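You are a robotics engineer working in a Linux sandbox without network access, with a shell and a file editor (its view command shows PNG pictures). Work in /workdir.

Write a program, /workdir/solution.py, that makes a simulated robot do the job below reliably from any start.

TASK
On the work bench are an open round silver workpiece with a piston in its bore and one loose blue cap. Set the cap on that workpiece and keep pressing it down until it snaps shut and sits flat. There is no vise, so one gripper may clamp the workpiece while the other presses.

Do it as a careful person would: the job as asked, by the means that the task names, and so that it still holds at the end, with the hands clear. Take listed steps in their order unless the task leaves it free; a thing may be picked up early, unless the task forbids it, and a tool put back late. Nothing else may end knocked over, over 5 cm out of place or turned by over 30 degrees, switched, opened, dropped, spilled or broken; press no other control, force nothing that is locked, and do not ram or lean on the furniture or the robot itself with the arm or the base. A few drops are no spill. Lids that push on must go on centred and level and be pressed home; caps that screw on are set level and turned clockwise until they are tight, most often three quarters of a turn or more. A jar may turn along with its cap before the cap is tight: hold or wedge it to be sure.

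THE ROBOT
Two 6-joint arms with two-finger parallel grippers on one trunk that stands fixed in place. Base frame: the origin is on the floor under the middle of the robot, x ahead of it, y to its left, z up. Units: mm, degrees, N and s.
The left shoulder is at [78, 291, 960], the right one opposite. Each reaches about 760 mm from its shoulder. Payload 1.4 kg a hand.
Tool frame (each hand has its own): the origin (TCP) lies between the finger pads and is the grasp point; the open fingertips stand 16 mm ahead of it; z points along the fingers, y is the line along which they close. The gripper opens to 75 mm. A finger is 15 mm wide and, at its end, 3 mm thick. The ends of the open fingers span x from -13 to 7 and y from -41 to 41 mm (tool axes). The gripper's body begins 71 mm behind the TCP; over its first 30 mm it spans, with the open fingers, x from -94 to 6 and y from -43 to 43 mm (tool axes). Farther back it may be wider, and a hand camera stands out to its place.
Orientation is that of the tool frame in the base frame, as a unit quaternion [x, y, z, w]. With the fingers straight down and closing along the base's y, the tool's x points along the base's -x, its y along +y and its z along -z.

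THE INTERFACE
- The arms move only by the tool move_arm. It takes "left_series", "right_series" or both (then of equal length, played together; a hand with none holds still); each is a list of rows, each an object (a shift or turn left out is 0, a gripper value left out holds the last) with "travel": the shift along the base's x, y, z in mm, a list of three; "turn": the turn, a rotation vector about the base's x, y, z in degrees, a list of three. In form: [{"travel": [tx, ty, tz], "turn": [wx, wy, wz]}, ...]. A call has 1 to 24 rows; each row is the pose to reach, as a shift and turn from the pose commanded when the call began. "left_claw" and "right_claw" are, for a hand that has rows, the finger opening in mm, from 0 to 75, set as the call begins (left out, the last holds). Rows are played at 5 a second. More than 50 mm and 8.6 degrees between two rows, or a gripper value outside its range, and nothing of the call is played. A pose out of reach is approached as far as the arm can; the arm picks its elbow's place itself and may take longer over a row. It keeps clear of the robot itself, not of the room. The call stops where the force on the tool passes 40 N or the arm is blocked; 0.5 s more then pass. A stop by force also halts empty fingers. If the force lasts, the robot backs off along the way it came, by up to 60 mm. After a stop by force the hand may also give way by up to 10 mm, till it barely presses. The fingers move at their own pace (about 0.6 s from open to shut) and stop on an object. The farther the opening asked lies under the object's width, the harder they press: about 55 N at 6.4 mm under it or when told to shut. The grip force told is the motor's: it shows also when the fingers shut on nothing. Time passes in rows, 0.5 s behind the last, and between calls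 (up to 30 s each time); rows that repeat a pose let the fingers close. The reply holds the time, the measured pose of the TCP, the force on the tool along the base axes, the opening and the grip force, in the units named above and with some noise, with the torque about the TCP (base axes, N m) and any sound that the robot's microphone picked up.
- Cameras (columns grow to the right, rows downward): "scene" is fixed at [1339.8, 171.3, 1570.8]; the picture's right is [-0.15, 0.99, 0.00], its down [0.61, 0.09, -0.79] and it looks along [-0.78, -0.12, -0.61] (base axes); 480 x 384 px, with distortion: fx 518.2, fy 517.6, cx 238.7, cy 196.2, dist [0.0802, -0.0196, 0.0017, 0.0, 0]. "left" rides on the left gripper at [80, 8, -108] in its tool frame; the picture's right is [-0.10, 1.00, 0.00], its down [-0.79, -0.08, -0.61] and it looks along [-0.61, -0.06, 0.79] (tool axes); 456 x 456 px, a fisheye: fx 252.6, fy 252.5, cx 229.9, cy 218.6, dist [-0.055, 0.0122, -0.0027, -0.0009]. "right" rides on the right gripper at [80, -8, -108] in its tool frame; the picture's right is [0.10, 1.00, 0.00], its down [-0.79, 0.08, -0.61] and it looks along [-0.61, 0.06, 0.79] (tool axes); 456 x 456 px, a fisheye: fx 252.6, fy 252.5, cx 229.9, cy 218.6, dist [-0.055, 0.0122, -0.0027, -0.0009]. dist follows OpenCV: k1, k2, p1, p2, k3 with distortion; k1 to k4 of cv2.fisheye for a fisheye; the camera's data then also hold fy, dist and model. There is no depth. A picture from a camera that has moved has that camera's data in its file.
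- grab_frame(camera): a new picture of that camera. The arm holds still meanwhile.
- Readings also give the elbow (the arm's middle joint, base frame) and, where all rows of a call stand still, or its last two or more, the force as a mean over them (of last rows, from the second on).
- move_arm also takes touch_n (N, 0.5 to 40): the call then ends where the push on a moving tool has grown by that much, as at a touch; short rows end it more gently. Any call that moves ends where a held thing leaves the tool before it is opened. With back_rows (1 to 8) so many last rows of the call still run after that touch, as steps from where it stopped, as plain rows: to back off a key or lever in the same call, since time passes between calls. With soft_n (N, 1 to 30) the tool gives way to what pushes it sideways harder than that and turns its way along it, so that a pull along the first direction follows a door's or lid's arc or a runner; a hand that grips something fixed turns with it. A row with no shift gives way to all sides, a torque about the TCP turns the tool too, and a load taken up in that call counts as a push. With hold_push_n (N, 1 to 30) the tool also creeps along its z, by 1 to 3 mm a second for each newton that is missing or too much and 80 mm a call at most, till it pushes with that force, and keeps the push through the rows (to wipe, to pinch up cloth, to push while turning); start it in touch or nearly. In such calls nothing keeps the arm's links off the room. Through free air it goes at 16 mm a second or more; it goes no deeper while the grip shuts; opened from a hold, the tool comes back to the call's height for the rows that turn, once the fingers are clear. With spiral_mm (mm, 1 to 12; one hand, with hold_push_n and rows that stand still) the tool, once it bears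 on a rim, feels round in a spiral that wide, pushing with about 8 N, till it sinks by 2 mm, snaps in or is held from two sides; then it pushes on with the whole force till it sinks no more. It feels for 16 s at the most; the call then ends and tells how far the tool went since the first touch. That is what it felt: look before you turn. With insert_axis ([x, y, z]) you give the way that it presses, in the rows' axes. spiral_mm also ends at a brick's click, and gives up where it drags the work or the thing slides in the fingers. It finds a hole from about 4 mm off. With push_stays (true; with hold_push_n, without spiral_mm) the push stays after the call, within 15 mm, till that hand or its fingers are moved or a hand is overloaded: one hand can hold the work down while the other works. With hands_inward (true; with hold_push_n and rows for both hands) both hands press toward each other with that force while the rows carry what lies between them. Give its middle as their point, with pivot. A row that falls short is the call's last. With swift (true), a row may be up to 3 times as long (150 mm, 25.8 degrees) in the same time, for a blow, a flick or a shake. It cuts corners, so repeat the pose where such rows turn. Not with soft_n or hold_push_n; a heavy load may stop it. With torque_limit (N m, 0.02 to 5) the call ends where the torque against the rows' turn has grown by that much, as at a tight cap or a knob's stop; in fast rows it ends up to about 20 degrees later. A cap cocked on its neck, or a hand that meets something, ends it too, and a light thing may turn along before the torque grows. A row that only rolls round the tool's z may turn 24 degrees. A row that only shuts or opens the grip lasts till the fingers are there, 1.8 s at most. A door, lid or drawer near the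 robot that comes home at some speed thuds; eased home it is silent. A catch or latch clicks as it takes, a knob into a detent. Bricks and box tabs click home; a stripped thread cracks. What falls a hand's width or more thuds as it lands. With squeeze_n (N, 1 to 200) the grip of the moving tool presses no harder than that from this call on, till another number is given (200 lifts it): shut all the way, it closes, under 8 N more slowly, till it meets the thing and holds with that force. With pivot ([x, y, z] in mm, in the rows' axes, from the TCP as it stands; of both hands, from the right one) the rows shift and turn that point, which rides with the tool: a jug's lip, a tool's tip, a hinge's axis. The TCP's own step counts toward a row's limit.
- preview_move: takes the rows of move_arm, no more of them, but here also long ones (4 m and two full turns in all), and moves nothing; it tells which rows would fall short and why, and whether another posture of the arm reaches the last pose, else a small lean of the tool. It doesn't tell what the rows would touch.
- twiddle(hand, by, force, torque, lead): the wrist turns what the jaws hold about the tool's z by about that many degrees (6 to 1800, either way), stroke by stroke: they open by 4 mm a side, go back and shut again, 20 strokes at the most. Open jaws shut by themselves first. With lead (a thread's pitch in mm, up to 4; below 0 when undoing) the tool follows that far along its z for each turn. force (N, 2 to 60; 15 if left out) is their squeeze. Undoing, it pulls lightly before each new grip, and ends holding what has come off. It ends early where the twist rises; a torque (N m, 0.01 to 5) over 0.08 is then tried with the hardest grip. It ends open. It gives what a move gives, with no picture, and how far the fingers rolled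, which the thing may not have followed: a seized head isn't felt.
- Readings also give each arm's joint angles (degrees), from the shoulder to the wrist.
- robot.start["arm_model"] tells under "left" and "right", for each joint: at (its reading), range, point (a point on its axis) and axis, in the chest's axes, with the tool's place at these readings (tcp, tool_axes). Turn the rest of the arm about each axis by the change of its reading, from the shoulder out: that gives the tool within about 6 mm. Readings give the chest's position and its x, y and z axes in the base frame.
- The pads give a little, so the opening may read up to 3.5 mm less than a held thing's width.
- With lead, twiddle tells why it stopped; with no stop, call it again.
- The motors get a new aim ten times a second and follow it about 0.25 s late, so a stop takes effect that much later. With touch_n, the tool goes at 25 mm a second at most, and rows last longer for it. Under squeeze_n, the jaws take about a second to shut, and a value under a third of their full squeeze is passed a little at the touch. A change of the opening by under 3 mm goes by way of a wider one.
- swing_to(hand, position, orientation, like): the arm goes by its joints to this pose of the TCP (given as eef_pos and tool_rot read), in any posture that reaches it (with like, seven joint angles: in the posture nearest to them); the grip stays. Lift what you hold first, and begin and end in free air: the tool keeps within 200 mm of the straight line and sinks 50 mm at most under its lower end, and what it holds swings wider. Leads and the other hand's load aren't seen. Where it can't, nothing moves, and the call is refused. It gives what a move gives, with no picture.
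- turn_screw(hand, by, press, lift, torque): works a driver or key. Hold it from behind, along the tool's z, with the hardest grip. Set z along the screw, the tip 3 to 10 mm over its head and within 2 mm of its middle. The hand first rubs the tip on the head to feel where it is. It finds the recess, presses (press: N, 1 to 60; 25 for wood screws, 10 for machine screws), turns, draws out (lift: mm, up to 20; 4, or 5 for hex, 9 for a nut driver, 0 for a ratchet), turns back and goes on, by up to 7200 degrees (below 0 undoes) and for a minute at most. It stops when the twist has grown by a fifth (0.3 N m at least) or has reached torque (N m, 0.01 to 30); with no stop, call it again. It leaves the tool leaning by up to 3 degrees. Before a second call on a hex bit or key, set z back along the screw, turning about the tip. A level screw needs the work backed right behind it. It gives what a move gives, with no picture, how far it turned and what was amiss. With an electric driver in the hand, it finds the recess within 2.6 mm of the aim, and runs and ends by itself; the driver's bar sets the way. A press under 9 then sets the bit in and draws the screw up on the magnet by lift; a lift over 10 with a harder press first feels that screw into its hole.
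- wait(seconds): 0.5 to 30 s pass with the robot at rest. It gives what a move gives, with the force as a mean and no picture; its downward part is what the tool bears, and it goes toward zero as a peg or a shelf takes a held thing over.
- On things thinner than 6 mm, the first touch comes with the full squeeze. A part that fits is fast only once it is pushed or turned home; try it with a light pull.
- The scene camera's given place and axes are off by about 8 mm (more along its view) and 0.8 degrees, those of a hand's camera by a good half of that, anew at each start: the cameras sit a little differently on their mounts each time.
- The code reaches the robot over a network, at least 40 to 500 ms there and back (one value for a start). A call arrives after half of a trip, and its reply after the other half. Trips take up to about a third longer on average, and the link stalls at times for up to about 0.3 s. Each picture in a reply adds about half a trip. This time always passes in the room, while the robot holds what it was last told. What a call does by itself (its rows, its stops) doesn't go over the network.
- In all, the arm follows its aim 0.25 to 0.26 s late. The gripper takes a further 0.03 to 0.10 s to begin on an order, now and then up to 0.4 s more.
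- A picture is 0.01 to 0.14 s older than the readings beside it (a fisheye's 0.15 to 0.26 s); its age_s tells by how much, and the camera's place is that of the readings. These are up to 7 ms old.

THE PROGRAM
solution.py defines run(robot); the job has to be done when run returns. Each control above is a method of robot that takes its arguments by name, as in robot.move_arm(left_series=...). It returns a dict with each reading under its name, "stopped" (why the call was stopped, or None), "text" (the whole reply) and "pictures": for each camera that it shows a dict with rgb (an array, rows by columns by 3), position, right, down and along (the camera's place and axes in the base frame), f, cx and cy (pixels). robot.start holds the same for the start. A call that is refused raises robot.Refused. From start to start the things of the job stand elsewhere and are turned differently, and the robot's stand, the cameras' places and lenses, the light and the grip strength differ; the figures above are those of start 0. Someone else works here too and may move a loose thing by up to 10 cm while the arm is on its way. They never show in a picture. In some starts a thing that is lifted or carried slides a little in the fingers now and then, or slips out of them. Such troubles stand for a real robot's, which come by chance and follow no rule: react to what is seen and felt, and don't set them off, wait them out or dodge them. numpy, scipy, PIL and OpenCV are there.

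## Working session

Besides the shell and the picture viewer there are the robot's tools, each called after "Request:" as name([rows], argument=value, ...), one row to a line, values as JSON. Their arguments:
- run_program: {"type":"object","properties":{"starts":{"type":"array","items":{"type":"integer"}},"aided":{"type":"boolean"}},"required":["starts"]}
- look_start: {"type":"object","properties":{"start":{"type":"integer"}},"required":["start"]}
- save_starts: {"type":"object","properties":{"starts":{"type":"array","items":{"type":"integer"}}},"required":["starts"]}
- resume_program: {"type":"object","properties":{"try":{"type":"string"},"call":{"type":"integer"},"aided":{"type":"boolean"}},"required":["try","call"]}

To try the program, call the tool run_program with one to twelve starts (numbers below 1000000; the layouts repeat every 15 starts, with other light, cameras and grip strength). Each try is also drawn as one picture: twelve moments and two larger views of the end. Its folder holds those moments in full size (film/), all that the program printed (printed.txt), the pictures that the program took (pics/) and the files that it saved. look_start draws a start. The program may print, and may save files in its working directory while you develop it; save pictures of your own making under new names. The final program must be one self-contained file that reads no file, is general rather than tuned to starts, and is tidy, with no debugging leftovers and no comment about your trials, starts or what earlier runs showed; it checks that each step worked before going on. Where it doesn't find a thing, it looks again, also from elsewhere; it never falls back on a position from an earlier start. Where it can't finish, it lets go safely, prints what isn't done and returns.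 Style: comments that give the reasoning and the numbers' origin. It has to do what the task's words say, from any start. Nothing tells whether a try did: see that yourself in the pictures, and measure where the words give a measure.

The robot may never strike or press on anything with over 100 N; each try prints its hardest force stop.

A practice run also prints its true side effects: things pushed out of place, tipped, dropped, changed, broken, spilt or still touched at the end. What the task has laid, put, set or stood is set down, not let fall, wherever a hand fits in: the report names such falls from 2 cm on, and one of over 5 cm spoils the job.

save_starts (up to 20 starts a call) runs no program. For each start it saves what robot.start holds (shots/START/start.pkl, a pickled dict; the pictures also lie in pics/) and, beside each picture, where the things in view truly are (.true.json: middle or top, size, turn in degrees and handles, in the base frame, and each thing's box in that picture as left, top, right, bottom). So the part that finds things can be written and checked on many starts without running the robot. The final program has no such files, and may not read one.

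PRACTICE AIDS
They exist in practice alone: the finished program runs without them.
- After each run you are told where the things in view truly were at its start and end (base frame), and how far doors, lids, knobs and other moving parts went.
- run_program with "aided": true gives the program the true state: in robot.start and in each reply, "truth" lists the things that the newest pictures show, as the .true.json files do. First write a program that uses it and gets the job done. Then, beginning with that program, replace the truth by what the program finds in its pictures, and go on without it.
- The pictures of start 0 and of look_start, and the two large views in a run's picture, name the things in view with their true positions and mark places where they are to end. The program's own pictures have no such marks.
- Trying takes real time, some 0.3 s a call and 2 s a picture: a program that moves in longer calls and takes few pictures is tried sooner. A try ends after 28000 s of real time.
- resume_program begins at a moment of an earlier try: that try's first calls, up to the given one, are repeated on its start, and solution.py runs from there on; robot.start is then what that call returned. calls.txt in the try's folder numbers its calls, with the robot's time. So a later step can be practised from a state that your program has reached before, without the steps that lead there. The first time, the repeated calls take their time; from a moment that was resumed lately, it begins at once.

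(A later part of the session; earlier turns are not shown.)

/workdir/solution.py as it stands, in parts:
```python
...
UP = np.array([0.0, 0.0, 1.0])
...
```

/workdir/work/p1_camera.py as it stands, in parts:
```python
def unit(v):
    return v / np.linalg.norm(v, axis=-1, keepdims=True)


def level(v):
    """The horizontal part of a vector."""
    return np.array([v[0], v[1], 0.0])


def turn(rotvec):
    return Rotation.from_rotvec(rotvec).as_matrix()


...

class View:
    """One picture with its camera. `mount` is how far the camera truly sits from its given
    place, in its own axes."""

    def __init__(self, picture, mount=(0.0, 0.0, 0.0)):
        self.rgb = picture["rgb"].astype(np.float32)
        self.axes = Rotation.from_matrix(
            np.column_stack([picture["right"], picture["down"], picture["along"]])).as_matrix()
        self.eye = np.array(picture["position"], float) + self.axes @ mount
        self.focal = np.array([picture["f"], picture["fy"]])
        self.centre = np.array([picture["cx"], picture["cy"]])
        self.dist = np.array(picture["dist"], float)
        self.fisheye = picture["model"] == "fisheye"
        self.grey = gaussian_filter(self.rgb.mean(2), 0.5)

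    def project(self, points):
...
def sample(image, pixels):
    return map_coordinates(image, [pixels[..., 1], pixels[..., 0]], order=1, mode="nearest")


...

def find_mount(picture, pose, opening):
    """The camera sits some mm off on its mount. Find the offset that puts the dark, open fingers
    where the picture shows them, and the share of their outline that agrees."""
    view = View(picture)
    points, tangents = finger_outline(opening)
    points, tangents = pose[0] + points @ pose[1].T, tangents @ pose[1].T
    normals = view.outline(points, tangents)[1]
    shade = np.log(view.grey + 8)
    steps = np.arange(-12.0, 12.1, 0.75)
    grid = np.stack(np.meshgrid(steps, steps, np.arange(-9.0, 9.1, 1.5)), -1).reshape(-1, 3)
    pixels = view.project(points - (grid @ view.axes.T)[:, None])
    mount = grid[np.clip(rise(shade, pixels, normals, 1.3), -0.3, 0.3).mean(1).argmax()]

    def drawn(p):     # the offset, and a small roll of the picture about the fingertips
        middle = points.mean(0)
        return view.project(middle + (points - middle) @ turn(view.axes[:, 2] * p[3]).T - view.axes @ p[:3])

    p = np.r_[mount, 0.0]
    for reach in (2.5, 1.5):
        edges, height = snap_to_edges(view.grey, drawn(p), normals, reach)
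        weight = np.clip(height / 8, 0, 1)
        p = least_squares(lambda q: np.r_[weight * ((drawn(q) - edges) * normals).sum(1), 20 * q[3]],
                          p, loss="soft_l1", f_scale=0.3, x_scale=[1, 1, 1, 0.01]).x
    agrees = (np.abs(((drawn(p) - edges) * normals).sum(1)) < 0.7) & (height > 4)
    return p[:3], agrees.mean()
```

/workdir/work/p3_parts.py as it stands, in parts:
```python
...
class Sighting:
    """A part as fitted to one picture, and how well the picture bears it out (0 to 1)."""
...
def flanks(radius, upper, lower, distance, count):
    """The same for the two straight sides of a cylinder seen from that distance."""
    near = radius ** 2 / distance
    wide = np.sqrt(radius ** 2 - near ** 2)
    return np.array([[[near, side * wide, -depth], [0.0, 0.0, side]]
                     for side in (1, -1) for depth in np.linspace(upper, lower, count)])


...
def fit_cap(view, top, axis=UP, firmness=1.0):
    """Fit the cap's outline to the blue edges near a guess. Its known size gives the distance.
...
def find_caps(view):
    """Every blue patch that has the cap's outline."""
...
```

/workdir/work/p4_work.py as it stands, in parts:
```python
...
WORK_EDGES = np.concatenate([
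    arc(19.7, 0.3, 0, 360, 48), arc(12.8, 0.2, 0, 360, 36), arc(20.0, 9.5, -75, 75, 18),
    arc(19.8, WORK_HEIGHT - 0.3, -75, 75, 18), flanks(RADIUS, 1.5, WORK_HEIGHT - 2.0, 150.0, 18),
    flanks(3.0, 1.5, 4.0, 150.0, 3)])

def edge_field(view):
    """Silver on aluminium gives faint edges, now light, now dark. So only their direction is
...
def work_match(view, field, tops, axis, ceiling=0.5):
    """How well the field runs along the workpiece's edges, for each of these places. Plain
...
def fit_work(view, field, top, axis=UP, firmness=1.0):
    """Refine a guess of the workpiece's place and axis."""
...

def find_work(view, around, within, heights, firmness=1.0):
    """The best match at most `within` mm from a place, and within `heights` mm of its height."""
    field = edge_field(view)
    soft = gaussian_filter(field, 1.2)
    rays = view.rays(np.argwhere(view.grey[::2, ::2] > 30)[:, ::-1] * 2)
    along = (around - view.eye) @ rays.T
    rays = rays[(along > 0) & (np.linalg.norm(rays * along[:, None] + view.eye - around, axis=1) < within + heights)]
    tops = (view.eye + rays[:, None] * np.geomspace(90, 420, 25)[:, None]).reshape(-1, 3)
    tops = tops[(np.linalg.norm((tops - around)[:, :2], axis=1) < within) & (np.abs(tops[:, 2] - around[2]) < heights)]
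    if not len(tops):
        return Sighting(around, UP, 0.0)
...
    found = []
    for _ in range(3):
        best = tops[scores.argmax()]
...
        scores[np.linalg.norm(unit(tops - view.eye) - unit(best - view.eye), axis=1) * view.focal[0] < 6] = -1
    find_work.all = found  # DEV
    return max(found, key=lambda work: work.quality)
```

```bash
cd /workdir && python3 - <<'E'
s=open('work/p4_work.py').read()
s=s.replace("""    arc(19.7, 0.3, 0, 360, 48), arc(12.8, 0.2, 0, 360, 36), arc(20.0, 9.5, -75, 75, 18),
    arc(19.8, WORK_HEIGHT - 0.3, -75, 75, 18), flanks(RADIUS, 1.5, WORK_HEIGHT - 2.0, 150.0, 18),
    flanks(3.0, 1.5, 4.0, 150.0, 3)])""","""    arc(19.9, 0.3, 0, 360, 48), arc(13.1, 0.0, -55, 55, 12), arc(12.4, 0.7, 55, 305, 24),
    arc(RADIUS, 9.3, -75, 75, 18), arc(19.8, WORK_HEIGHT - 0.4, -75, 75, 18),
    flanks(RADIUS, 1.5, WORK_HEIGHT - 2.0, 150.0, 18), flanks(3.0, 1.5, 4.0, 150.0, 3)])""")
a=s.index("def find_work")
s=s[:a]+'''def find_work(view, around, within, heights, firmness=1.0):
    """The best match at most `within` mm from a place, and within `heights` mm of its height."""
    field = edge_field(view)
    soft = gaussian_filter(field, 1.2)
    # Try every second pixel, at distances 7 % apart; beyond 450 mm too little of it shows.
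    rays = view.rays(np.argwhere(view.grey[::2, ::2] > 30)[:, ::-1] * 2)
    distances = np.linalg.norm(around - view.eye) * 1.07 ** np.arange(-15, 16)
    tops = (view.eye + rays[:, None] * distances[(distances > 80) & (distances < 450), None]).reshape(-1, 3)
    tops = tops[(np.linalg.norm((tops - around)[:, :2], axis=1) < within) & (np.abs(tops[:, 2] - around[2]) < heights)]
    if not len(tops):
        return Sighting(around, UP, 0.0)
    scores = np.concatenate([work_match(view, soft, part, UP) for part in np.array_split(tops, len(tops) // 2000 + 1)])
    found = []
    for _ in range(3):
        best = tops[scores.argmax()]
        found.append(fit_work(view, field, best, UP, firmness))
        scores[np.linalg.norm(unit(tops - view.eye) - unit(best - view.eye), axis=1) * view.focal[0] < 6] = -1
    find_work.all = found  # DEV
    return max(found, key=lambda work: work.quality)


def gap_under(view, cap):
    """How high the cap's disc stands over the rim of a workpiece right under it, and how well
    the picture bears that out."""
    gaps = np.arange(-1.5, 6.0, 0.1)
    scores = work_match(view, gaussian_filter(edge_field(view), 0.7),
                        cap.top - (DISC + gaps[:, None]) * cap.axis, cap.axis)
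    return gaps[scores.argmax()], scores.max()


def looks_bare(view, spot, sample_spot):
    """Whether the bench within 35 mm of a spot looks as it does round another, slots apart."""
    def shades(middle, radii):
        ring = np.concatenate([arc(radius, 0.0, 0, 360, 24)[:, 0] for radius in radii])
        pixels = view.project(middle + ring)
        return np.log(np.stack([sample(view.rgb[..., i], pixels) for i in range(3)], 1) + 20)

    odd = np.abs(shades(spot, (12, 24, 35)) - np.median(shades(sample_spot, (35, 45)), 0)).max(1) > 0.3
    return odd.mean() < 0.2
'''
open('work/p4_work.py','w').write(s)

s=open('work/p1_camera.py').read()
a=s.index("class View"); b=s.index("        self.focal =")
s=s[:a]+'''def camera_pose(picture):
    axes = np.column_stack([picture["right"], picture["down"], picture["along"]])
    return np.array(picture["position"], float), Rotation.from_matrix(axes).as_matrix()


class View:
    """One picture with its camera, at the given pose or at a corrected one."""

    def __init__(self, picture, pose=None):
        self.rgb = picture["rgb"].astype(np.float32)
        self.eye, self.axes = pose or camera_pose(picture)
'''+s[b:]
s=s.replace("def find_mount(picture, pose, opening):","def find_mount(view, pose, opening):").replace("    view = View(picture)\n    points, tangents = finger_outline","    points, tangents = finger_outline")
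s=s.replace("np.arange(-9.0, 9.1, 1.5)","np.arange(-13.5, 13.6, 1.5)").replace("Find the offset that puts the dark, open fingers\n    where the picture shows them, and the share of their outline that agrees.","Find the offset (camera axes) that puts the dark,\n    open fingers where the picture shows them, and the share of their outline that agrees.")
open('work/p1_camera.py','w').write(s)
E
cat > work/p2_motion.py <<'E'


# ---------------------------------------------------------------- moving

JOINTS = [0, 1, 3, 4, 5, 6]      # the readings hold a dummy third joint
# N m per radian with which a joint is pulled toward its aim, from how the arm gives under load.
JOINT_STIFFNESS = np.array([80.0, 80.0, 80.0, 10.0, 10.0, 10.0])
ROW_MM, ROW_DEG, MAX_ROWS = 42.0, 7.0, 24     # inside move_arm's 50 mm and 8.6 degrees a row


class Setback(Exception):
    """A step did not work; the job goes on from a fresh look."""


def turn_between(start, end):
    return Rotation.from_matrix(end @ start.T).as_rotvec()


def pose_gap(start, end):
    return np.r_[end[0] - start[0], turn_between(start[1], end[1])]


def shifted(pose, step):
    return pose[0] + step[:3], turn(step[3:]) @ pose[1]


class Arm:
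    """One arm: its kinematics, its camera, its last readings and the pose it was last told to take.

    The hand truly lies up to 30 mm and 6 degrees from its readings. The shift does no harm as long
    as the hand steers by its own camera. The turn is learnt from the level cap and kept in `skew`."""

    def __init__(self, side, start):
        self.side = side
        model = start["arm_model"][side]
        chest, axes = np.array(start["chest position"]), np.array(start["chest axes"])
        self.at = np.radians(model["at"])[JOINTS]
        self.points = chest + np.array(model["point"])[JOINTS] @ axes
        self.axes = unit(np.array(model["axis"])[JOINTS] @ axes)
        self.tool = (chest + np.array(model["tcp"]) @ axes,
                     Rotation.from_matrix((np.array(model["tool_axes"]) @ axes).T).as_matrix())
        self.foot, shoulder, elbow, wrist = self.points[:4]
        self.shoulder = np.linalg.norm(level(shoulder - self.foot)), shoulder[2]
        self.span = np.linalg.norm(elbow - shoulder) + np.linalg.norm(wrist - elbow)
        from_wrist = self.tool[0] - wrist
        along = from_wrist @ self.tool[1][:, 2]
        self.from_wrist = np.array([np.sqrt(from_wrist @ from_wrist - along ** 2), 0.0, along])
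        self.outward = np.array([0.0, np.sign(self.foot[1]), 0.0])
        self.read(start)
        self.aim = self.home = self.pose
        eye, eye_axes = camera_pose(start["pictures"][side])
        self.camera = (eye - self.pose[0]) @ self.pose[1], self.pose[1].T @ eye_axes      # in the tool frame
        self.mount, self.mount_agreement, self.skew = np.zeros(3), 0.0, np.eye(3)

    def read(self, reply):
        self.pose = (np.array(reply[self.side + "_eef_pos"]),
                     Rotation.from_quat(reply[self.side + "_tool_rot"]).as_matrix())
        self.angles = np.radians(reply[self.side + "_joint angles"])[JOINTS]
        self.force = np.array(reply[self.side + "_force"])
        self.opening = reply[self.side + "_grip_width"]

    @property
    def tcp(self):
        return self.pose[0]

    @property
    def hand(self):
        """The tool's axes as they truly lie."""
        return self.pose[1] @ self.skew

    def view(self, picture):
        """The hand's picture with its camera where it truly is. The arm creeps on after a move,
        so the tool's pose is renewed from the picture's."""
        eye, eye_axes = camera_pose(picture)
        axes = eye_axes @ self.camera[1].T
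        self.pose = eye - axes @ self.camera[0], axes
        return View(picture, (self.tcp + self.hand @ (self.camera[0] + self.camera[1] @ self.mount),
                              self.hand @ self.camera[1]))

    def calibrate(self, picture):
        """Learn the camera's seat from the open fingers, if they show better than before."""
        offset, agreement = find_mount(self.view(picture), (self.tcp, self.hand), self.opening)
        if agreement > max(self.mount_agreement, 0.5):
            self.mount, self.mount_agreement = self.mount + offset, agreement
        dbg('mount', self.side, self.mount, '%.2f' % agreement)  # DEV

    def level_by(self, axis):
        """Learn the skew from an axis that is truly upright."""
        self.skew = self.pose[1].T @ turn(np.cross(axis, UP)) @ self.hand

    def forward(self, angles):
        """The tool's pose at these joint angles, and its Jacobian (mm and radians)."""
        spin, shift, lines = np.eye(3), np.zeros(3), []
        for point, axis, angle in zip(self.points, self.axes, angles - self.at):
            lines.append((spin @ point + shift, spin @ axis))
            step = turn(axis * angle)
            shift, spin = shift + spin @ (point - step @ point), spin @ step
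        tcp = spin @ self.tool[0] + shift
        jacobian = np.array([np.r_[np.cross(axis, tcp - point), axis] for point, axis in lines]).T
        return (tcp, spin @ self.tool[1]), jacobian

    def heading(self, place):
        return unit(level(place - self.foot))

    def distance(self, place):
        return np.linalg.norm(level(place - self.foot))

    def attitude(self, place, lean):
        """True tool axes with the fingers pointing away from the arm's foot, leaning that many
        degrees out of the vertical, and closing along a horizontal line."""
        ahead, lean = self.heading(place), np.radians(lean)
        z = ahead * np.sin(lean) - UP * np.cos(lean)
        y = np.cross(UP, ahead)
        return np.column_stack([np.cross(y, z), y, z])

    def reserve(self, place, attitude):
        """How many mm the arm could still stretch with the TCP there."""
        wrist = place - attitude @ self.skew.T @ self.from_wrist
        return self.span - np.hypot(self.distance(wrist) - self.shoulder[0], wrist[2] - self.shoulder[1])

    def lean_for(self, place, point, reserve):
        """The least lean at which this point of the tool gets to the place with so much reserve."""
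        for lean in np.arange(0.0, 80.0, 0.5):
            attitude = self.attitude(place, lean)
            if self.reserve(place - attitude @ point, attitude) >= reserve:
                break
        return lean

    def within_reach(self, place, attitude, reserve=3.0):
        """The place, drawn toward the arm's foot as far as that attitude demands."""
        while self.reserve(place, attitude) < reserve:
            place = place - self.heading(place) * (reserve + 0.1 - self.reserve(place, attitude))
        return place

    def aim_for(self, place, attitude):
        return self.within_reach(place, attitude), attitude @ self.skew.T

    def spring_for(self, newtons):
        """The step of the aim at which the soft joints press straight down with this force.
        An aim plainly below the tool would also shove it outward, by half as much again."""
        pose, jacobian = self.forward(self.angles)
        torques = jacobian[:3].T @ (-UP * newtons) / 1000.0
        return pose_gap(pose, self.forward(self.angles + torques / JOINT_STIFFNESS)[0])


class Rig:
    """Both arms behind move_arm, addressed by absolute poses."""

    def __init__(self, robot):
        self.robot = robot
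        self.arms = [Arm(side, robot.start) for side in ("right", "left")]
        self.snapped = False

    def other(self, arm):
        return self.arms[arm is self.arms[0]]

    def listen(self, reply):
        self.snapped |= any(line.startswith("heard") and "snap" in line for line in reply["text"].splitlines())
        return reply

    def picture(self, camera):
        reply = self.listen(self.robot.grab_frame(camera=camera))
        dbg_pic(self, camera, reply)  # DEV
        return reply["pictures"][camera]

    def look(self, arm):
        return arm.view(self.picture(arm.side))

    def move(self, aims, claws=None, row_mm=ROW_MM, rest=2, loaded=False, **options):
        """Take the aims of the arms in `aims` straight to new poses, and rest there for some rows."""
        gaps = {arm: pose_gap(arm.aim, aim) for arm, aim in aims.items()}
        rows = max(max(np.linalg.norm(gap[:3]) / row_mm, np.degrees(np.linalg.norm(gap[3:])) / ROW_DEG)
                   for gap in gaps.values())
        rows = max(1, int(np.ceil(rows)))
        if rows + rest > MAX_ROWS:
            self.move({arm: shifted(arm.aim, gap / 2) for arm, gap in gaps.items()}, claws, row_mm, 0, loaded, **options)
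            return self.move(aims, claws, row_mm, rest, loaded, **options)
        shares = np.minimum(np.arange(1, rows + rest + 1) / rows, 1.0)
        for arm, gap in gaps.items():
            options[arm.side + "_series"] = [
                {"travel": (gap[:3] * s).tolist(), "turn": np.degrees(gap[3:] * s).tolist()} for s in shares]
        for arm, opening in (claws or {}).items():
            options[arm.side + "_claw"] = float(opening)
        reply = self.listen(self.robot.move_arm(**options))
        for arm in self.arms:
            arm.read(reply)
        for arm, aim in aims.items():
            # Friction leaves a free arm up to 20 mm and 2 degrees off its aim. More than that,
            # or a stop, means that the robot has cut the aim back to about where the tool is.
            miss = pose_gap(arm.pose, aim)
            astray = np.linalg.norm(miss[:3]) > 32 or np.degrees(np.linalg.norm(miss[3:])) > 4.5
            arm.aim = arm.pose if reply["stopped"] or (astray and not loaded) else aim
        dbg_move(self, aims, reply)  # DEV
        if reply["stopped"]:
            raise Setback(reply["stopped"])

    def nudge(self, arm, step, **options):
        """Shift the aim by a few mm, gently: a jerk makes the sticking joints jump."""
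        self.move({arm: (arm.aim[0] + step, arm.aim[1])}, row_mm=3.0, **options)

    def go(self, arm, place, attitude, within=(3.0, 4.0), row_mm=20.0, **options):
        """Bring the TCP to a place in free air, within so many mm (sideways, in height).
        Friction holds the tool up to 3 mm beside its aim and 15 mm above or below it,
        so the aim is moved on by what the readings still lack."""
        place, axes = arm.aim_for(place, attitude)
        way = place - arm.tcp
        if np.linalg.norm(way) > 12 or np.degrees(np.linalg.norm(turn_between(arm.aim[1], axes))) > 1.0:
            self.move({arm: (place, axes)}, row_mm=row_mm, **options)
        stuck = False
        for _ in range(16):
            miss, height = place - arm.tcp, arm.tcp[2]
            off_height = abs(miss[2]) > within[1]
            if np.linalg.norm(miss[:2]) < within[0] and not off_height:
                return
            lift = 0.6 * miss[2] + 2.0 * np.sign(miss[2]) * (stuck and off_height)
            self.nudge(arm, np.clip(0.8 * level(miss) + UP * lift, -6.0, 6.0))
            stuck = abs(arm.tcp[2] - height) < 0.7
            if np.linalg.norm(arm.aim[0] - arm.tcp) > 27:
                raise Setback("the %s hand is held up" % arm.side)

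    def lower(self, arm, place):
        """Come straight down in small steps until the TCP is there or something bears it."""
        for _ in range(30):
            miss = place - arm.tcp
            if miss[2] > -0.5 or arm.tcp[2] - arm.aim[0][2] > 21:
                return
            self.nudge(arm, 0.6 * level(miss) - UP * np.clip(-0.4 * miss[2], 2.5, 6.0))
E
cat > work/p5_job.py <<'E'


# ---------------------------------------------------------------- the job

APEX = np.array([6.0, 0.0, 16.0])     # the lowest corner of the leaning fingertips (tool frame)
# The corner takes the disc 7.5 mm below its top, which leaves 2.5 mm for the rim to come up,
# and 3 mm past its middle, so that the flat of the pads bears and not their edge.
GRIP_DEPTH, GRIP_PAST = 7.5, 3.0
OPEN, SQUEEZE = 66.0, 30.0
# The hand leans outward to reach. Its camera hangs under it: at 52 degrees that clears the bench by
# 6 mm when the cap is taken, and at 61 degrees by as much when the cap lies on the workpiece.
LEAST_LEAN, BENCH_LEAN, WORK_LEAN = 32.0, 52.0, 61.0
CLEARANCE = 17.0                 # over the workpiece in carrying: enough for the sag, little to fall
CAP_SEEN, WORK_SEEN = 0.7, 0.55  # qualities; other blue things and other edges mostly score less
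# Along the line of sight the camera is good to 3 mm only, but the bore takes the spigot from just
# 2 mm off. So the cap is landed short and drawn outward over the bore until it drops in.
LAND_SHORT, DRAW_PAST, DRAW_PUSH = 4.5, 7.0, 2.5
MOST_PUSH = 20.0


class Unfinished(Exception):
    """The job can't be done."""


class Job:
    def __init__(self, robot):
        self.rig = Rig(robot)
        self.cap = self.work = None      # the middles of their tops, as last seen
        self.held = None                 # the cap's top and axis in the tool frame

    # ---- looking

    def plausible(self, top):
        """Whether a part there lies below the resting hands and not far beyond their reach."""
        return any(arm.distance(top) < 860 and top[2] < arm.home[0][2] - 80 for arm in self.rig.arms)

    def nearest_arm(self, place):
        return min(self.rig.arms, key=lambda arm: arm.distance(place))

    def caps_in(self, view):
        return [cap for cap in find_caps(view) if self.plausible(cap.top)]

    def survey(self):
        """Find both parts roughly, with the hands at their resting height: first round the place
        where the start's pictures show the cap, then farther to the sides and nearer by."""
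        rig = self.rig
        glimpses = [cap for picture in rig.robot.start["pictures"].values() for cap in self.caps_in(View(picture))]
        middle = max(glimpses, key=lambda cap: cap.quality).top if glimpses else rig.arms[0].foot * UP + [650, 0, 0]
        cap = None
        for aside, nearer in ((100, 0), (260, 0), (100, 150), (420, 100)):
            aims = {}
            for arm in rig.arms:
                place = level(middle) + arm.outward * aside + UP * arm.home[0][2]
                place = place - arm.heading(place) * (110 + nearer)
                aims[arm] = arm.aim_for(place, arm.attitude(place, 22.0))
            rig.move(aims, claws={arm: 75.0 for arm in rig.arms})
            views = []
            for arm in rig.arms:
                picture = rig.picture(arm.side)
                arm.calibrate(picture)
                views.append(arm.view(picture))
            caps = [(found.quality / np.linalg.norm(found.top - view.eye), found)
                    for view in views for found in self.caps_in(view)]
            cap = max(caps, key=lambda pair: pair[0])[1] if caps else cap
            if cap is None:
                continue
            work = max((find_work(view, cap.top + UP * (WORK_HEIGHT - CAP_HEIGHT), 450, 45, 3.0) for view in views),
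                       key=lambda found: found.quality * self.plausible(found.top))
            dbg('survey', cap.top, '%.2f' % cap.quality, work.top, '%.2f' % work.quality)  # DEV
            if work.quality > WORK_SEEN and self.plausible(work.top):
                self.cap, self.work = cap.top, work.top
                return
        raise Unfinished("the %s is nowhere to be seen" % ("cap" if cap is None else "workpiece"))

    def stand_over(self, arm, place, height, back, lean=LEAST_LEAN):
        place = place + UP * height - arm.heading(place) * back
        self.rig.move({arm: arm.aim_for(place, arm.attitude(place, lean))}, claws={arm: OPEN})

    def sight_cap(self, arm):
        """Measure the loose cap, which also shows the true vertical. False if it isn't seen."""
        picture = self.rig.picture(arm.side)
        if arm.mount_agreement < 0.8:
            arm.calibrate(picture)
        view = arm.view(picture)
        caps = [cap for cap in self.caps_in(view) + [fit_cap(view, self.cap)]
                if cap.quality > CAP_SEEN and np.linalg.norm(cap.top - self.cap) < 250 and abs(cap.top[2] - self.cap[2]) < 70]
        if not caps:
            return None
        cap = max(caps, key=lambda found: found.quality - np.linalg.norm(found.top - self.cap) / 500)
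        seen = (cap.top - arm.tcp) @ arm.hand
        # A cap on the workpiece or on some other thing need not be level; a skew is under 8 degrees.
        if np.linalg.norm(level(cap.top - self.work)) > 2 * RADIUS and (cap.axis @ arm.hand @ arm.skew.T @ arm.pose[1].T)[2] > 0.988:
            arm.level_by(cap.axis)
        self.cap = arm.tcp + arm.hand @ seen
        dbg('cap', self.cap, np.degrees(cap.axis[:2]), '%.2f' % cap.quality, 'skew', np.degrees(Rotation.from_matrix(arm.skew).as_rotvec()))  # DEV
        return arm.view(picture)

    def sight_work(self, view, within, heights):
        """Measure the workpiece near its last place, else as far off as someone may have moved it."""
        for radius in (within, 150):
            work = find_work(view, self.work, radius, heights, 2.0)
            dbg('work', work.top, np.degrees(work.axis[:2]), '%.2f' % work.quality)  # DEV
            if work.quality > WORK_SEEN:
                return work
        return None

    def sight_held(self, arm, view):
        """Measure how the cap lies in the fingers now; it may have slid."""
        if not 35 < arm.opening < 43:
            raise Setback("the cap is not in the fingers")
        top = arm.tcp + arm.hand @ self.held[0]
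        cap = fit_cap(view, top, arm.hand @ self.held[1], 0.3)
        if cap.quality < CAP_SEEN:
            cap = max([cap] + [found for found in find_caps(view) if np.linalg.norm(found.top - top) < 25],
                      key=lambda found: found.quality)
        if cap.quality < 0.5:
            raise Setback("the cap does not show between the fingers")
        self.held = (cap.top - arm.tcp) @ arm.hand, cap.axis @ arm.hand
        dbg('held', self.held[0], np.degrees(cap.axis[:2]), '%.2f' % cap.quality)  # DEV

    # ---- leaning

    def lean_at(self, arm, place, point):
        """The lean that gets this point of the tool there. A nearly straight elbow steers badly,
        so it is kept bent as long as that takes no more than a moderate lean."""
        return max(arm.lean_for(place, point, 5.0), min(arm.lean_for(place, point, 25.0), 48.0), LEAST_LEAN)

    def lean_to_place(self, arm):
        """The lean needed where the cap is drawn farthest over the workpiece."""
        corner = self.work + arm.heading(self.work) * (GRIP_PAST + 3.0) + UP * (DISC - GRIP_DEPTH)
        return self.lean_at(arm, corner, APEX)

    def better_left_to_other(self, arm):
        return (self.lean_to_place(arm) > WORK_LEAN
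                and self.rig.other(arm).distance(self.work) < arm.distance(self.work) - 25)

    # ---- the steps

    def pick(self, arm):
        """Take the cap by its sides, at the lean that it will be set on with, and lift it."""
        rig = self.rig
        self.stand_over(arm, self.cap, 120, 60)
        view = self.sight_cap(arm)
        if view is None:
            raise Setback("the cap is out of sight")
        work = self.sight_work(view, 60, 45)
        if work:
            # At this distance its direction is sure, and its height follows from the cap's.
            ray = work.top - view.eye
            rise = WORK_HEIGHT - CAP_HEIGHT if np.linalg.norm(level(work.top - self.cap)) > 2 * RADIUS else -CAP_HEIGHT
            self.work = view.eye + ray * (self.cap[2] + rise - view.eye[2]) / ray[2]
        self.bench_view = view

        heights = [45.0, 14.0]
        for _ in range(6):
            corner = self.cap + arm.heading(self.cap) * GRIP_PAST - UP * GRIP_DEPTH
            lean = max(arm.lean_for(corner, APEX, 4.0),
                       min(max(self.lean_at(arm, corner, APEX), self.lean_to_place(arm)), BENCH_LEAN))
            dbg('lean %.1f to place %.1f' % (lean, self.lean_to_place(arm)))  # DEV
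            if lean > BENCH_LEAN + 2 and self.nearest_arm(self.cap) is not arm:
                raise Setback("the cap lies too far for the %s hand" % arm.side)
            attitude = arm.attitude(corner, lean)
            grip = corner - attitude @ APEX
            if not heights:
                break
            rig.go(arm, grip + UP * heights.pop(0), attitude, row_mm=15.0)
            before = self.cap
            if self.sight_cap(arm) is None:
                raise Setback("the cap is out of sight")
            if np.linalg.norm(level(self.cap - before)) > 20:      # moved: rise before following it
                rig.go(arm, arm.tcp + UP * max(0.0, grip[2] + 55 - arm.tcp[2]), attitude, (8.0, 6.0))
                heights = [55.0, 14.0]
        rig.go(arm, grip + UP * 7.0, attitude, (1.0, 3.0), row_mm=5.0)
        rig.go(arm, grip, attitude, (1.5, 1.2), row_mm=3.0)
        dbg('grip miss', arm.tcp - grip)  # DEV
        rig.move({arm: arm.aim}, claws={arm: 0.0}, rest=6, squeeze_n=SQUEEZE)
        self.held = (self.cap - arm.tcp) @ arm.hand * [1, 0, 1], UP @ arm.hand
        self.sight_held(arm, rig.look(arm))
        lifted = self.work[2] + CLEARANCE + CAP_HEIGHT - self.cap[2]
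        rig.go(arm, arm.tcp + UP * lifted, attitude, (6.0, 4.0), row_mm=10.0)

    def holding_pose(self, arm, top, least_lean, most_lean):
        """TCP and attitude that bring the held cap's top to `top`, as level as the lean allows."""
        level_lean = np.degrees(np.arctan2(-self.held[1][0], -self.held[1][2]))
        attitude = arm.attitude(top, np.clip(level_lean, least_lean, max(least_lean, most_lean)))
        return top - attitude @ self.held[0], attitude

    def over_work(self, arm, height, short):
        """The pose with the spigot that high over the rim and the cap that far short of the middle."""
        farthest = self.work + arm.heading(self.work) * 3.0 + UP * DISC
        top = self.work - arm.heading(self.work) * short + UP * (CAP_HEIGHT + height)
        return self.holding_pose(arm, top, arm.lean_for(farthest, self.held[0], 5.0), WORK_LEAN)

    def align(self, arm):
        """Bring the held cap just over the workpiece, by pictures that show both. False if the
        workpiece is better left to the other hand."""
        rig = self.rig
        stations = [(CLEARANCE + 3, 25.0, (4.0, 4.0)), (13.0, LAND_SHORT, (2.0, 3.0)), (6.0, LAND_SHORT, (0.8, 2.0))]
        station, spread = 0, None
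        for _ in range(10):
            if self.better_left_to_other(arm):
                return False
            height, short, within = stations[station]
            before = arm.tcp
            rig.go(arm, *self.over_work(arm, height, short), within, row_mm=(20.0, 6.0, 3.0)[station])
            view = rig.look(arm)
            self.sight_held(arm, view)
            work = self.sight_work(view, *((40, 15) if spread is None else (12, 5)))
            if work is None:
                raise Setback("the workpiece is out of sight")
            # A picture gives the place to 0.4 mm across its line of sight and 2.5 mm along it.
            # Earlier ones still count, less by 2 % of the way that the hand has gone since.
            ray = unit(work.top - view.eye)
            noise = 0.4 ** 2 * np.eye(3) + 2.5 ** 2 * np.outer(ray, ray)
            if spread is None or np.linalg.norm(work.top - self.work) > 10:
                moved = np.linalg.norm(work.top - self.work) > 30
                self.work, spread, station = work.top, noise, 0 if moved or station else 1
                continue
            spread = spread + (0.2 + 0.02 * np.linalg.norm(arm.tcp - before)) ** 2 * np.eye(3)
            gain = spread @ np.linalg.inv(spread + noise)
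            self.work, spread = self.work + gain @ (work.top - self.work), spread - gain @ spread
            dbg_offset(self, arm)  # DEV
            if station == 2 and np.linalg.norm(level(self.over_work(arm, height, short)[0] - arm.tcp)) < 3.0:
                return True
            station = 2
        raise Setback("the cap does not come to rest over the workpiece")

    def seat(self, arm):
        """Land the cap and draw it outward until the spigot drops into the bore."""
        rig, ahead = self.rig, arm.heading(self.work)
        rig.go(arm, *self.over_work(arm, 5.0, LAND_SHORT), (0.7, 3.0), row_mm=3.0)
        landing = self.over_work(arm, 0.0, LAND_SHORT)[0]
        rig.lower(arm, landing)
        self.touching = pose_gap(arm.pose, arm.aim)
        dbg_state(self, arm, 'landed', landing)  # DEV
        rig.move({arm: shifted(arm.aim, arm.spring_for(DRAW_PUSH))}, row_mm=5.0, loaded=True)
        dbg_state(self, arm, 'preload', landing)  # DEV
        for _ in range(14):
            height, gone = arm.tcp[2], arm.tcp - landing
            if rig.snapped or gone @ ahead > LAND_SHORT + DRAW_PAST:
                break
            rig.nudge(arm, 1.5 * ahead - 1.5 * UP - 0.5 * (level(gone) - ahead * (gone @ ahead)), loaded=True)
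            dbg_state(self, arm, 'draw', landing, False)  # DEV
            if height - arm.tcp[2] > 1.3:        # it drops by 2 mm
                break
        dbg_state(self, arm, 'drawn', landing)  # DEV

    def press(self, arm):
        """Press straight down, harder step by step, until the snap is heard, and a step more."""
        rig, base, start = self.rig, arm.aim, arm.tcp
        rig.move({arm: base}, claws={arm: 0.0}, loaded=True, squeeze_n=200.0)
        for push in np.arange(2.0, MOST_PUSH + 0.1, 2.0):
            home = rig.snapped
            rig.move({arm: shifted(base, arm.spring_for(push))}, row_mm=6.0, rest=3, loaded=True)
            dbg_state(self, arm, 'press %d %s' % (push, rig.snapped), start, False)  # DEV
            # The arm gives by 0.5 mm a newton; more means that the fingers slide down the cap.
            if home or start[2] - arm.tcp[2] > 5.0 + 0.5 * push or np.linalg.norm(level(arm.tcp - start)) > 12:
                break
        dbg_state(self, arm, 'pressed', start)  # DEV

    def ease(self, arm):
        """Take the push off, leaving the tool where it is."""
        self.rig.move({arm: shifted(arm.pose, self.touching)}, row_mm=8.0, loaded=True)

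    def let_go(self, arm):
        self.rig.move({arm: arm.aim}, claws={arm: OPEN}, rest=4, loaded=True)
        self.cap, self.held = arm.tcp + arm.hand @ self.held[0], None
        self.rig.move({arm: (arm.tcp + UP * 45, arm.aim[1])}, row_mm=10.0)

    def put_within_reach(self, arm):
        """Set the cap down on bare bench where the other hand can take it."""
        rig, other = self.rig, self.rig.other(arm)
        bench = self.work - UP * WORK_HEIGHT
        source = level(self.cap) + UP * bench[2]
        steps = np.arange(-200.0, 201.0, 10.0)
        spots = [bench + [x, y, 0.0] for x in steps for y in steps if np.hypot(x, y) > 100]
        # Nearest to the line between the parts, as there is surely bench.
        line = unit(source - bench)
        spots.sort(key=lambda spot: np.linalg.norm(np.cross(spot - bench, line)) + 0.2 * np.linalg.norm(spot - source))
        for spot in spots:
            if (all(hand.lean_for(spot, APEX, 5.0) < BENCH_LEAN - 8 for hand in (other, arm))
                    and looks_bare(self.bench_view, spot, source)):
                break
        else:
            spot = source
        dbg('spot', spot)  # DEV
        top = spot + UP * CAP_HEIGHT
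        rig.go(arm, *self.holding_pose(arm, top + UP * (WORK_HEIGHT + CLEARANCE), LEAST_LEAN, BENCH_LEAN))
        rig.lower(arm, self.holding_pose(arm, top - UP * 6.0, LEAST_LEAN, BENCH_LEAN)[0])
        self.let_go(arm)

    def park(self, arm):
        self.rig.move({arm: (level(arm.aim[0]) + UP * max(arm.aim[0][2], arm.home[0][2] - 80), arm.aim[1])}) if False else None
        self.rig.move({arm: arm.home})

    def is_shut(self, arm):
        """Look at the capped workpiece with the hand clear of it."""
        view = self.rig.look(arm)
        cap = fit_cap(view, self.cap, UP, 0.5)
        gap, quality = gap_under(view, cap)
        dbg('final', cap.top, np.degrees(cap.axis[:2]), '%.2f gap %.1f %.2f' % (cap.quality, gap, quality), self.rig.snapped)  # DEV
        return self.rig.snapped

    def do(self):
        rig = self.rig
        self.survey()
        arm = self.nearest_arm(self.cap)
        for _ in range(2):
            self.park(rig.other(arm))
            self.pick(arm)
            if not self.align(arm):
                self.put_within_reach(arm)
                arm = rig.other(arm)
                continue
            self.seat(arm)
            self.press(arm)
            self.ease(arm)
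            self.let_go(arm)
            self.is_shut(arm)
            self.park(arm)
            return


def run(robot):
    try:
        Job(robot).do()
    finally:  # DEV
        dbg_save()  # DEV
E
cat > work/dev.py <<'E'

import pickle
np.set_printoptions(precision=1,suppress=True,linewidth=170)
LOG=[]; DBG=open('dbg.txt','w')
def dbg(*a): print(*a,file=DBG,flush=True)
def dbg_move(rig,aims,reply):
    extra=[l[:200] for l in reply['text'].split('\n') if not l.startswith(('left_','right_','chest','t:','left joints','right joints','stops so far'))]
    for a,aim in aims.items():
        g=pose_gap(aim,a.pose)
        dbg('  t %.1f'%reply['t'],a.side[0],'at',a.pose[0],'err',g[:3],np.degrees(g[3:]),'F',a.force,'w',a.opening,'q3 %.0f'%np.degrees(a.angles[2]))
    if extra or reply['stopped']: dbg('!!',reply['stopped'] or '',extra)
def truth(T,name):
    L=[np.array(t['centre'],float) for t in T if t['name']==name and t['centre'][1]>-380 and t['centre'][0]<880]
    return L[0] if L else None
def dbg_pic(rig,name,reply):
    import traceback
    LOG.append(dict(tag='/'.join(f.name for f in traceback.extract_stack()[-5:-2]),name=name,pic=reply['pictures'][name],truth=[t for t in reply.get('truth',[]) if t['name'] in('cap','capped workpiece')],
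        arms={a.side:dict(camera=a.camera,mount=a.mount,skew=a.skew,opening=a.opening) for a in rig.arms}))
    DBG.write('[pic %d] '%(len(LOG)-1))
def dbg_true(arm,place):
    T=LOG[-1]['truth']; c,w=truth(T,'cap'),truth(T,'capped workpiece'); h=arm.heading(place); B=np.array([h,np.cross(UP,h),UP])
    if c is None or w is None: return B,'-'
    return B,'TRUE %s tilt %s W %s'%(B@(c-w-UP*19),[t['tilt'] for t in T if t['name']=='cap'][0],w[:2])
def dbg_offset(job,arm):
    B,t=dbg_true(arm,job.work); dbg('offset',B@(arm.tcp+arm.hand@job.held[0]-job.work-UP*13),t)
def dbg_state(job,arm,tag,ref,look=True):
    t=''
    if look and LOG[-1]['truth']:
        keep=arm.pose; v=job.rig.look(arm); c=fit_cap(v,arm.tcp+arm.hand@job.held[0],UP,.3); t=dbg_true(arm,job.work)[1]+' seen gap %.1f %.2f'%gap_under(v,c); arm.pose=keep
    dbg(tag,dbg_true(arm,job.work)[0]@(arm.tcp-ref),'Fz',arm.force[2],t)
def dbg_save(): pickle.dump(LOG,open('log.pkl','wb'))
E
cat > work/build.sh <<'E'
#!/bin/sh
cd /workdir
cat work/p[0-5]_*.py work/dev.py > solution.py
python3 -m py_compile solution.py
E
cat > work/show.sh <<'E'
#!/bin/sh
# show.sh RUNPREFIX [pattern]
for d in /workdir/runs/$1*; do echo "== $(basename $d)"; grep -v '^  t' $d/dbg.txt | grep -E "${2:-.}" | cut -c1-170 | head -${3:-60}; tail -4 $d/printed.txt | cut -c1-200; done
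E
chmod +x work/*.sh; work/build.sh
```

```text
(no output)
```

Request:
run_program(starts=[3], aided=true)

```text
start 3: the program crashed; ended at 48 s after 23 calls; force stops 0; side effects: capped silver/cap is still touched; picture: runs/018_start3/film.png
truly, at the start (base frame, mm): capped workpiece middle [573.0, 50.0, 797.0], turned -90.0 degrees; fitted piston middle [573.0, 50.0, 800.0], turned -170.0 degrees; cap middle [610.0, -80.0, 791.0], turned -90.0 degrees
truly, at the end (base frame, mm): capped workpiece middle [573.0, 50.0, 797.0], turned -90.0 degrees; cap middle [552.0, 38.0, 834.0], turned -77.0 degrees; fitted piston middle [573.0, 50.0, 800.0], turned -170.0 degrees; sponge middle [793.0, 20.0, 801.0]; nut middle [811.0, 142.0, 803.0], turned -65.0 degrees; steel parts dish middle [828.0, 150.0, 806.0], turned -90.0 degrees; nut middle [816.0, 178.0, 803.0], turned -90.0 degrees; nut middle [841.0, 126.0, 803.0], turned -15.0 degrees; nut middle [835.0, 151.0, 803.0], turned -40.0 degrees; hex key middle [810.0, -160.0, 787.0], turned -70.0 degrees; cross screwdriver middle [903.0, -90.0, 800.0], turned -86.0 degrees
Traceback (most recent call last):
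  File "solution.py", line 889, in run
    Job(robot).do()
    ~~~~~~~~~~~~~^^
  File "solution.py", line 874, in do
    if not self.align(arm):
           ~~~~~~~~~~^^^^^
  File "solution.py", line 773, in align
    raise Setback("the workpiece is out of sight")
<run_path>.Setback: the workpiece is out of sight
```

```bash
cd /workdir && work/show.sh 018
```

```text
== 018_start3
[pic 0] mount right [ 3.6  1.2 -1.7] 0.92
[pic 1] mount left [-5.4 -2.8  1. ] 1.00
survey [618.2 -72.5 784.4] 0.94 [638.8 186.7 691.3] 0.74
[pic 2] cap [616.  -77.5 792.1] [ 0.3 -0.8] 1.00 skew [ 0.7  0.  -0.4]
work [651.4 174.3 714.9] [ 0.  -0.4] 0.72
lean 40.0 to place 40.0
[pic 3] cap [616.  -79.3 795.5] [0.6 0.4] 1.00 skew [ 0.6 -0.7 -0.4]
lean 40.5 to place 40.5
[pic 4] cap [615.9 -79.8 795.6] [-0.2  0.1] 1.00 skew [ 0.5 -0.6 -0.3]
lean 40.5 to place 40.5
grip miss [-0.  -0.4  0.8]
[pic 5] held [4.9 0.1 7.3] [ 0.1 -0.2] 0.92
[pic 6] held [4.5 0.  7.7] [-0.2 -0.3] 0.96
work [578.5  55.3 809.1] [0.2 0.1] 0.52
work [578.5  55.3 809.1] [0.2 0.1] 0.52
           ~~~~~~~~~~^^^^^
  File "solution.py", line 773, in align
    raise Setback("the workpiece is out of sight")
<run_path>.Setback: the workpiece is out of sight
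```

```bash
cd /workdir; ls; ls work; wc -l work/*.py; cat work/build.sh work/show.sh
```

```text
__pycache__
pics
runs
shots
solution.py
start0
work
a.png
base0.py
build.sh
dev.py
kin.py
lib.py
mont.py
p0_head.py
p1_camera.py
p2_motion.py
p3_parts.py
p4_work.py
p5_job.py
scenes.png
show.sh
slots.py
t1.py
t10.py
t11.py
t12.py
t13.py
t2.py
t3.py
t4.py
t5.py
t6.py
t7.py
t8.py
t9.py
trueE.pkl
trueW.pkl
trueW2.pkl
vis0.py
wp.png
x1.py
x2.py
x3.py
x4.py
   34 work/base0.py
   31 work/dev.py
   28 work/kin.py
   27 work/lib.py
   16 work/mont.py
    8 work/p0_head.py
  124 work/p1_camera.py
  227 work/p2_motion.py
  109 work/p3_parts.py
   95 work/p4_work.py
  328 work/p5_job.py
   27 work/slots.py
   18 work/t1.py
   14 work/t10.py
   11 work/t11.py
   14 work/t12.py
   26 work/t13.py
   13 work/t2.py
   15 work/t3.py
   19 work/t4.py
   59 work/t5.py
   14 work/t6.py
   11 work/t7.py
   12 work/t8.py
    9 work/t9.py
   52 work/vis0.py
   20 work/x1.py
   43 work/x2.py
   18 work/x3.py
   18 work/x4.py
 1440 total
#!/bin/sh
cd /workdir
cat work/p[0-5]_*.py work/dev.py > solution.py
python3 -m py_compile solution.py
#!/bin/sh
# show.sh RUNPREFIX [pattern]
for d in /workdir/runs/$1*; do echo "== $(basename $d)"; grep -v '^  t' $d/dbg.txt | grep -E "${2:-.}" | cut -c1-170 | head -${3:-60}; tail -4 $d/printed.txt | cut -c1-200; done
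```

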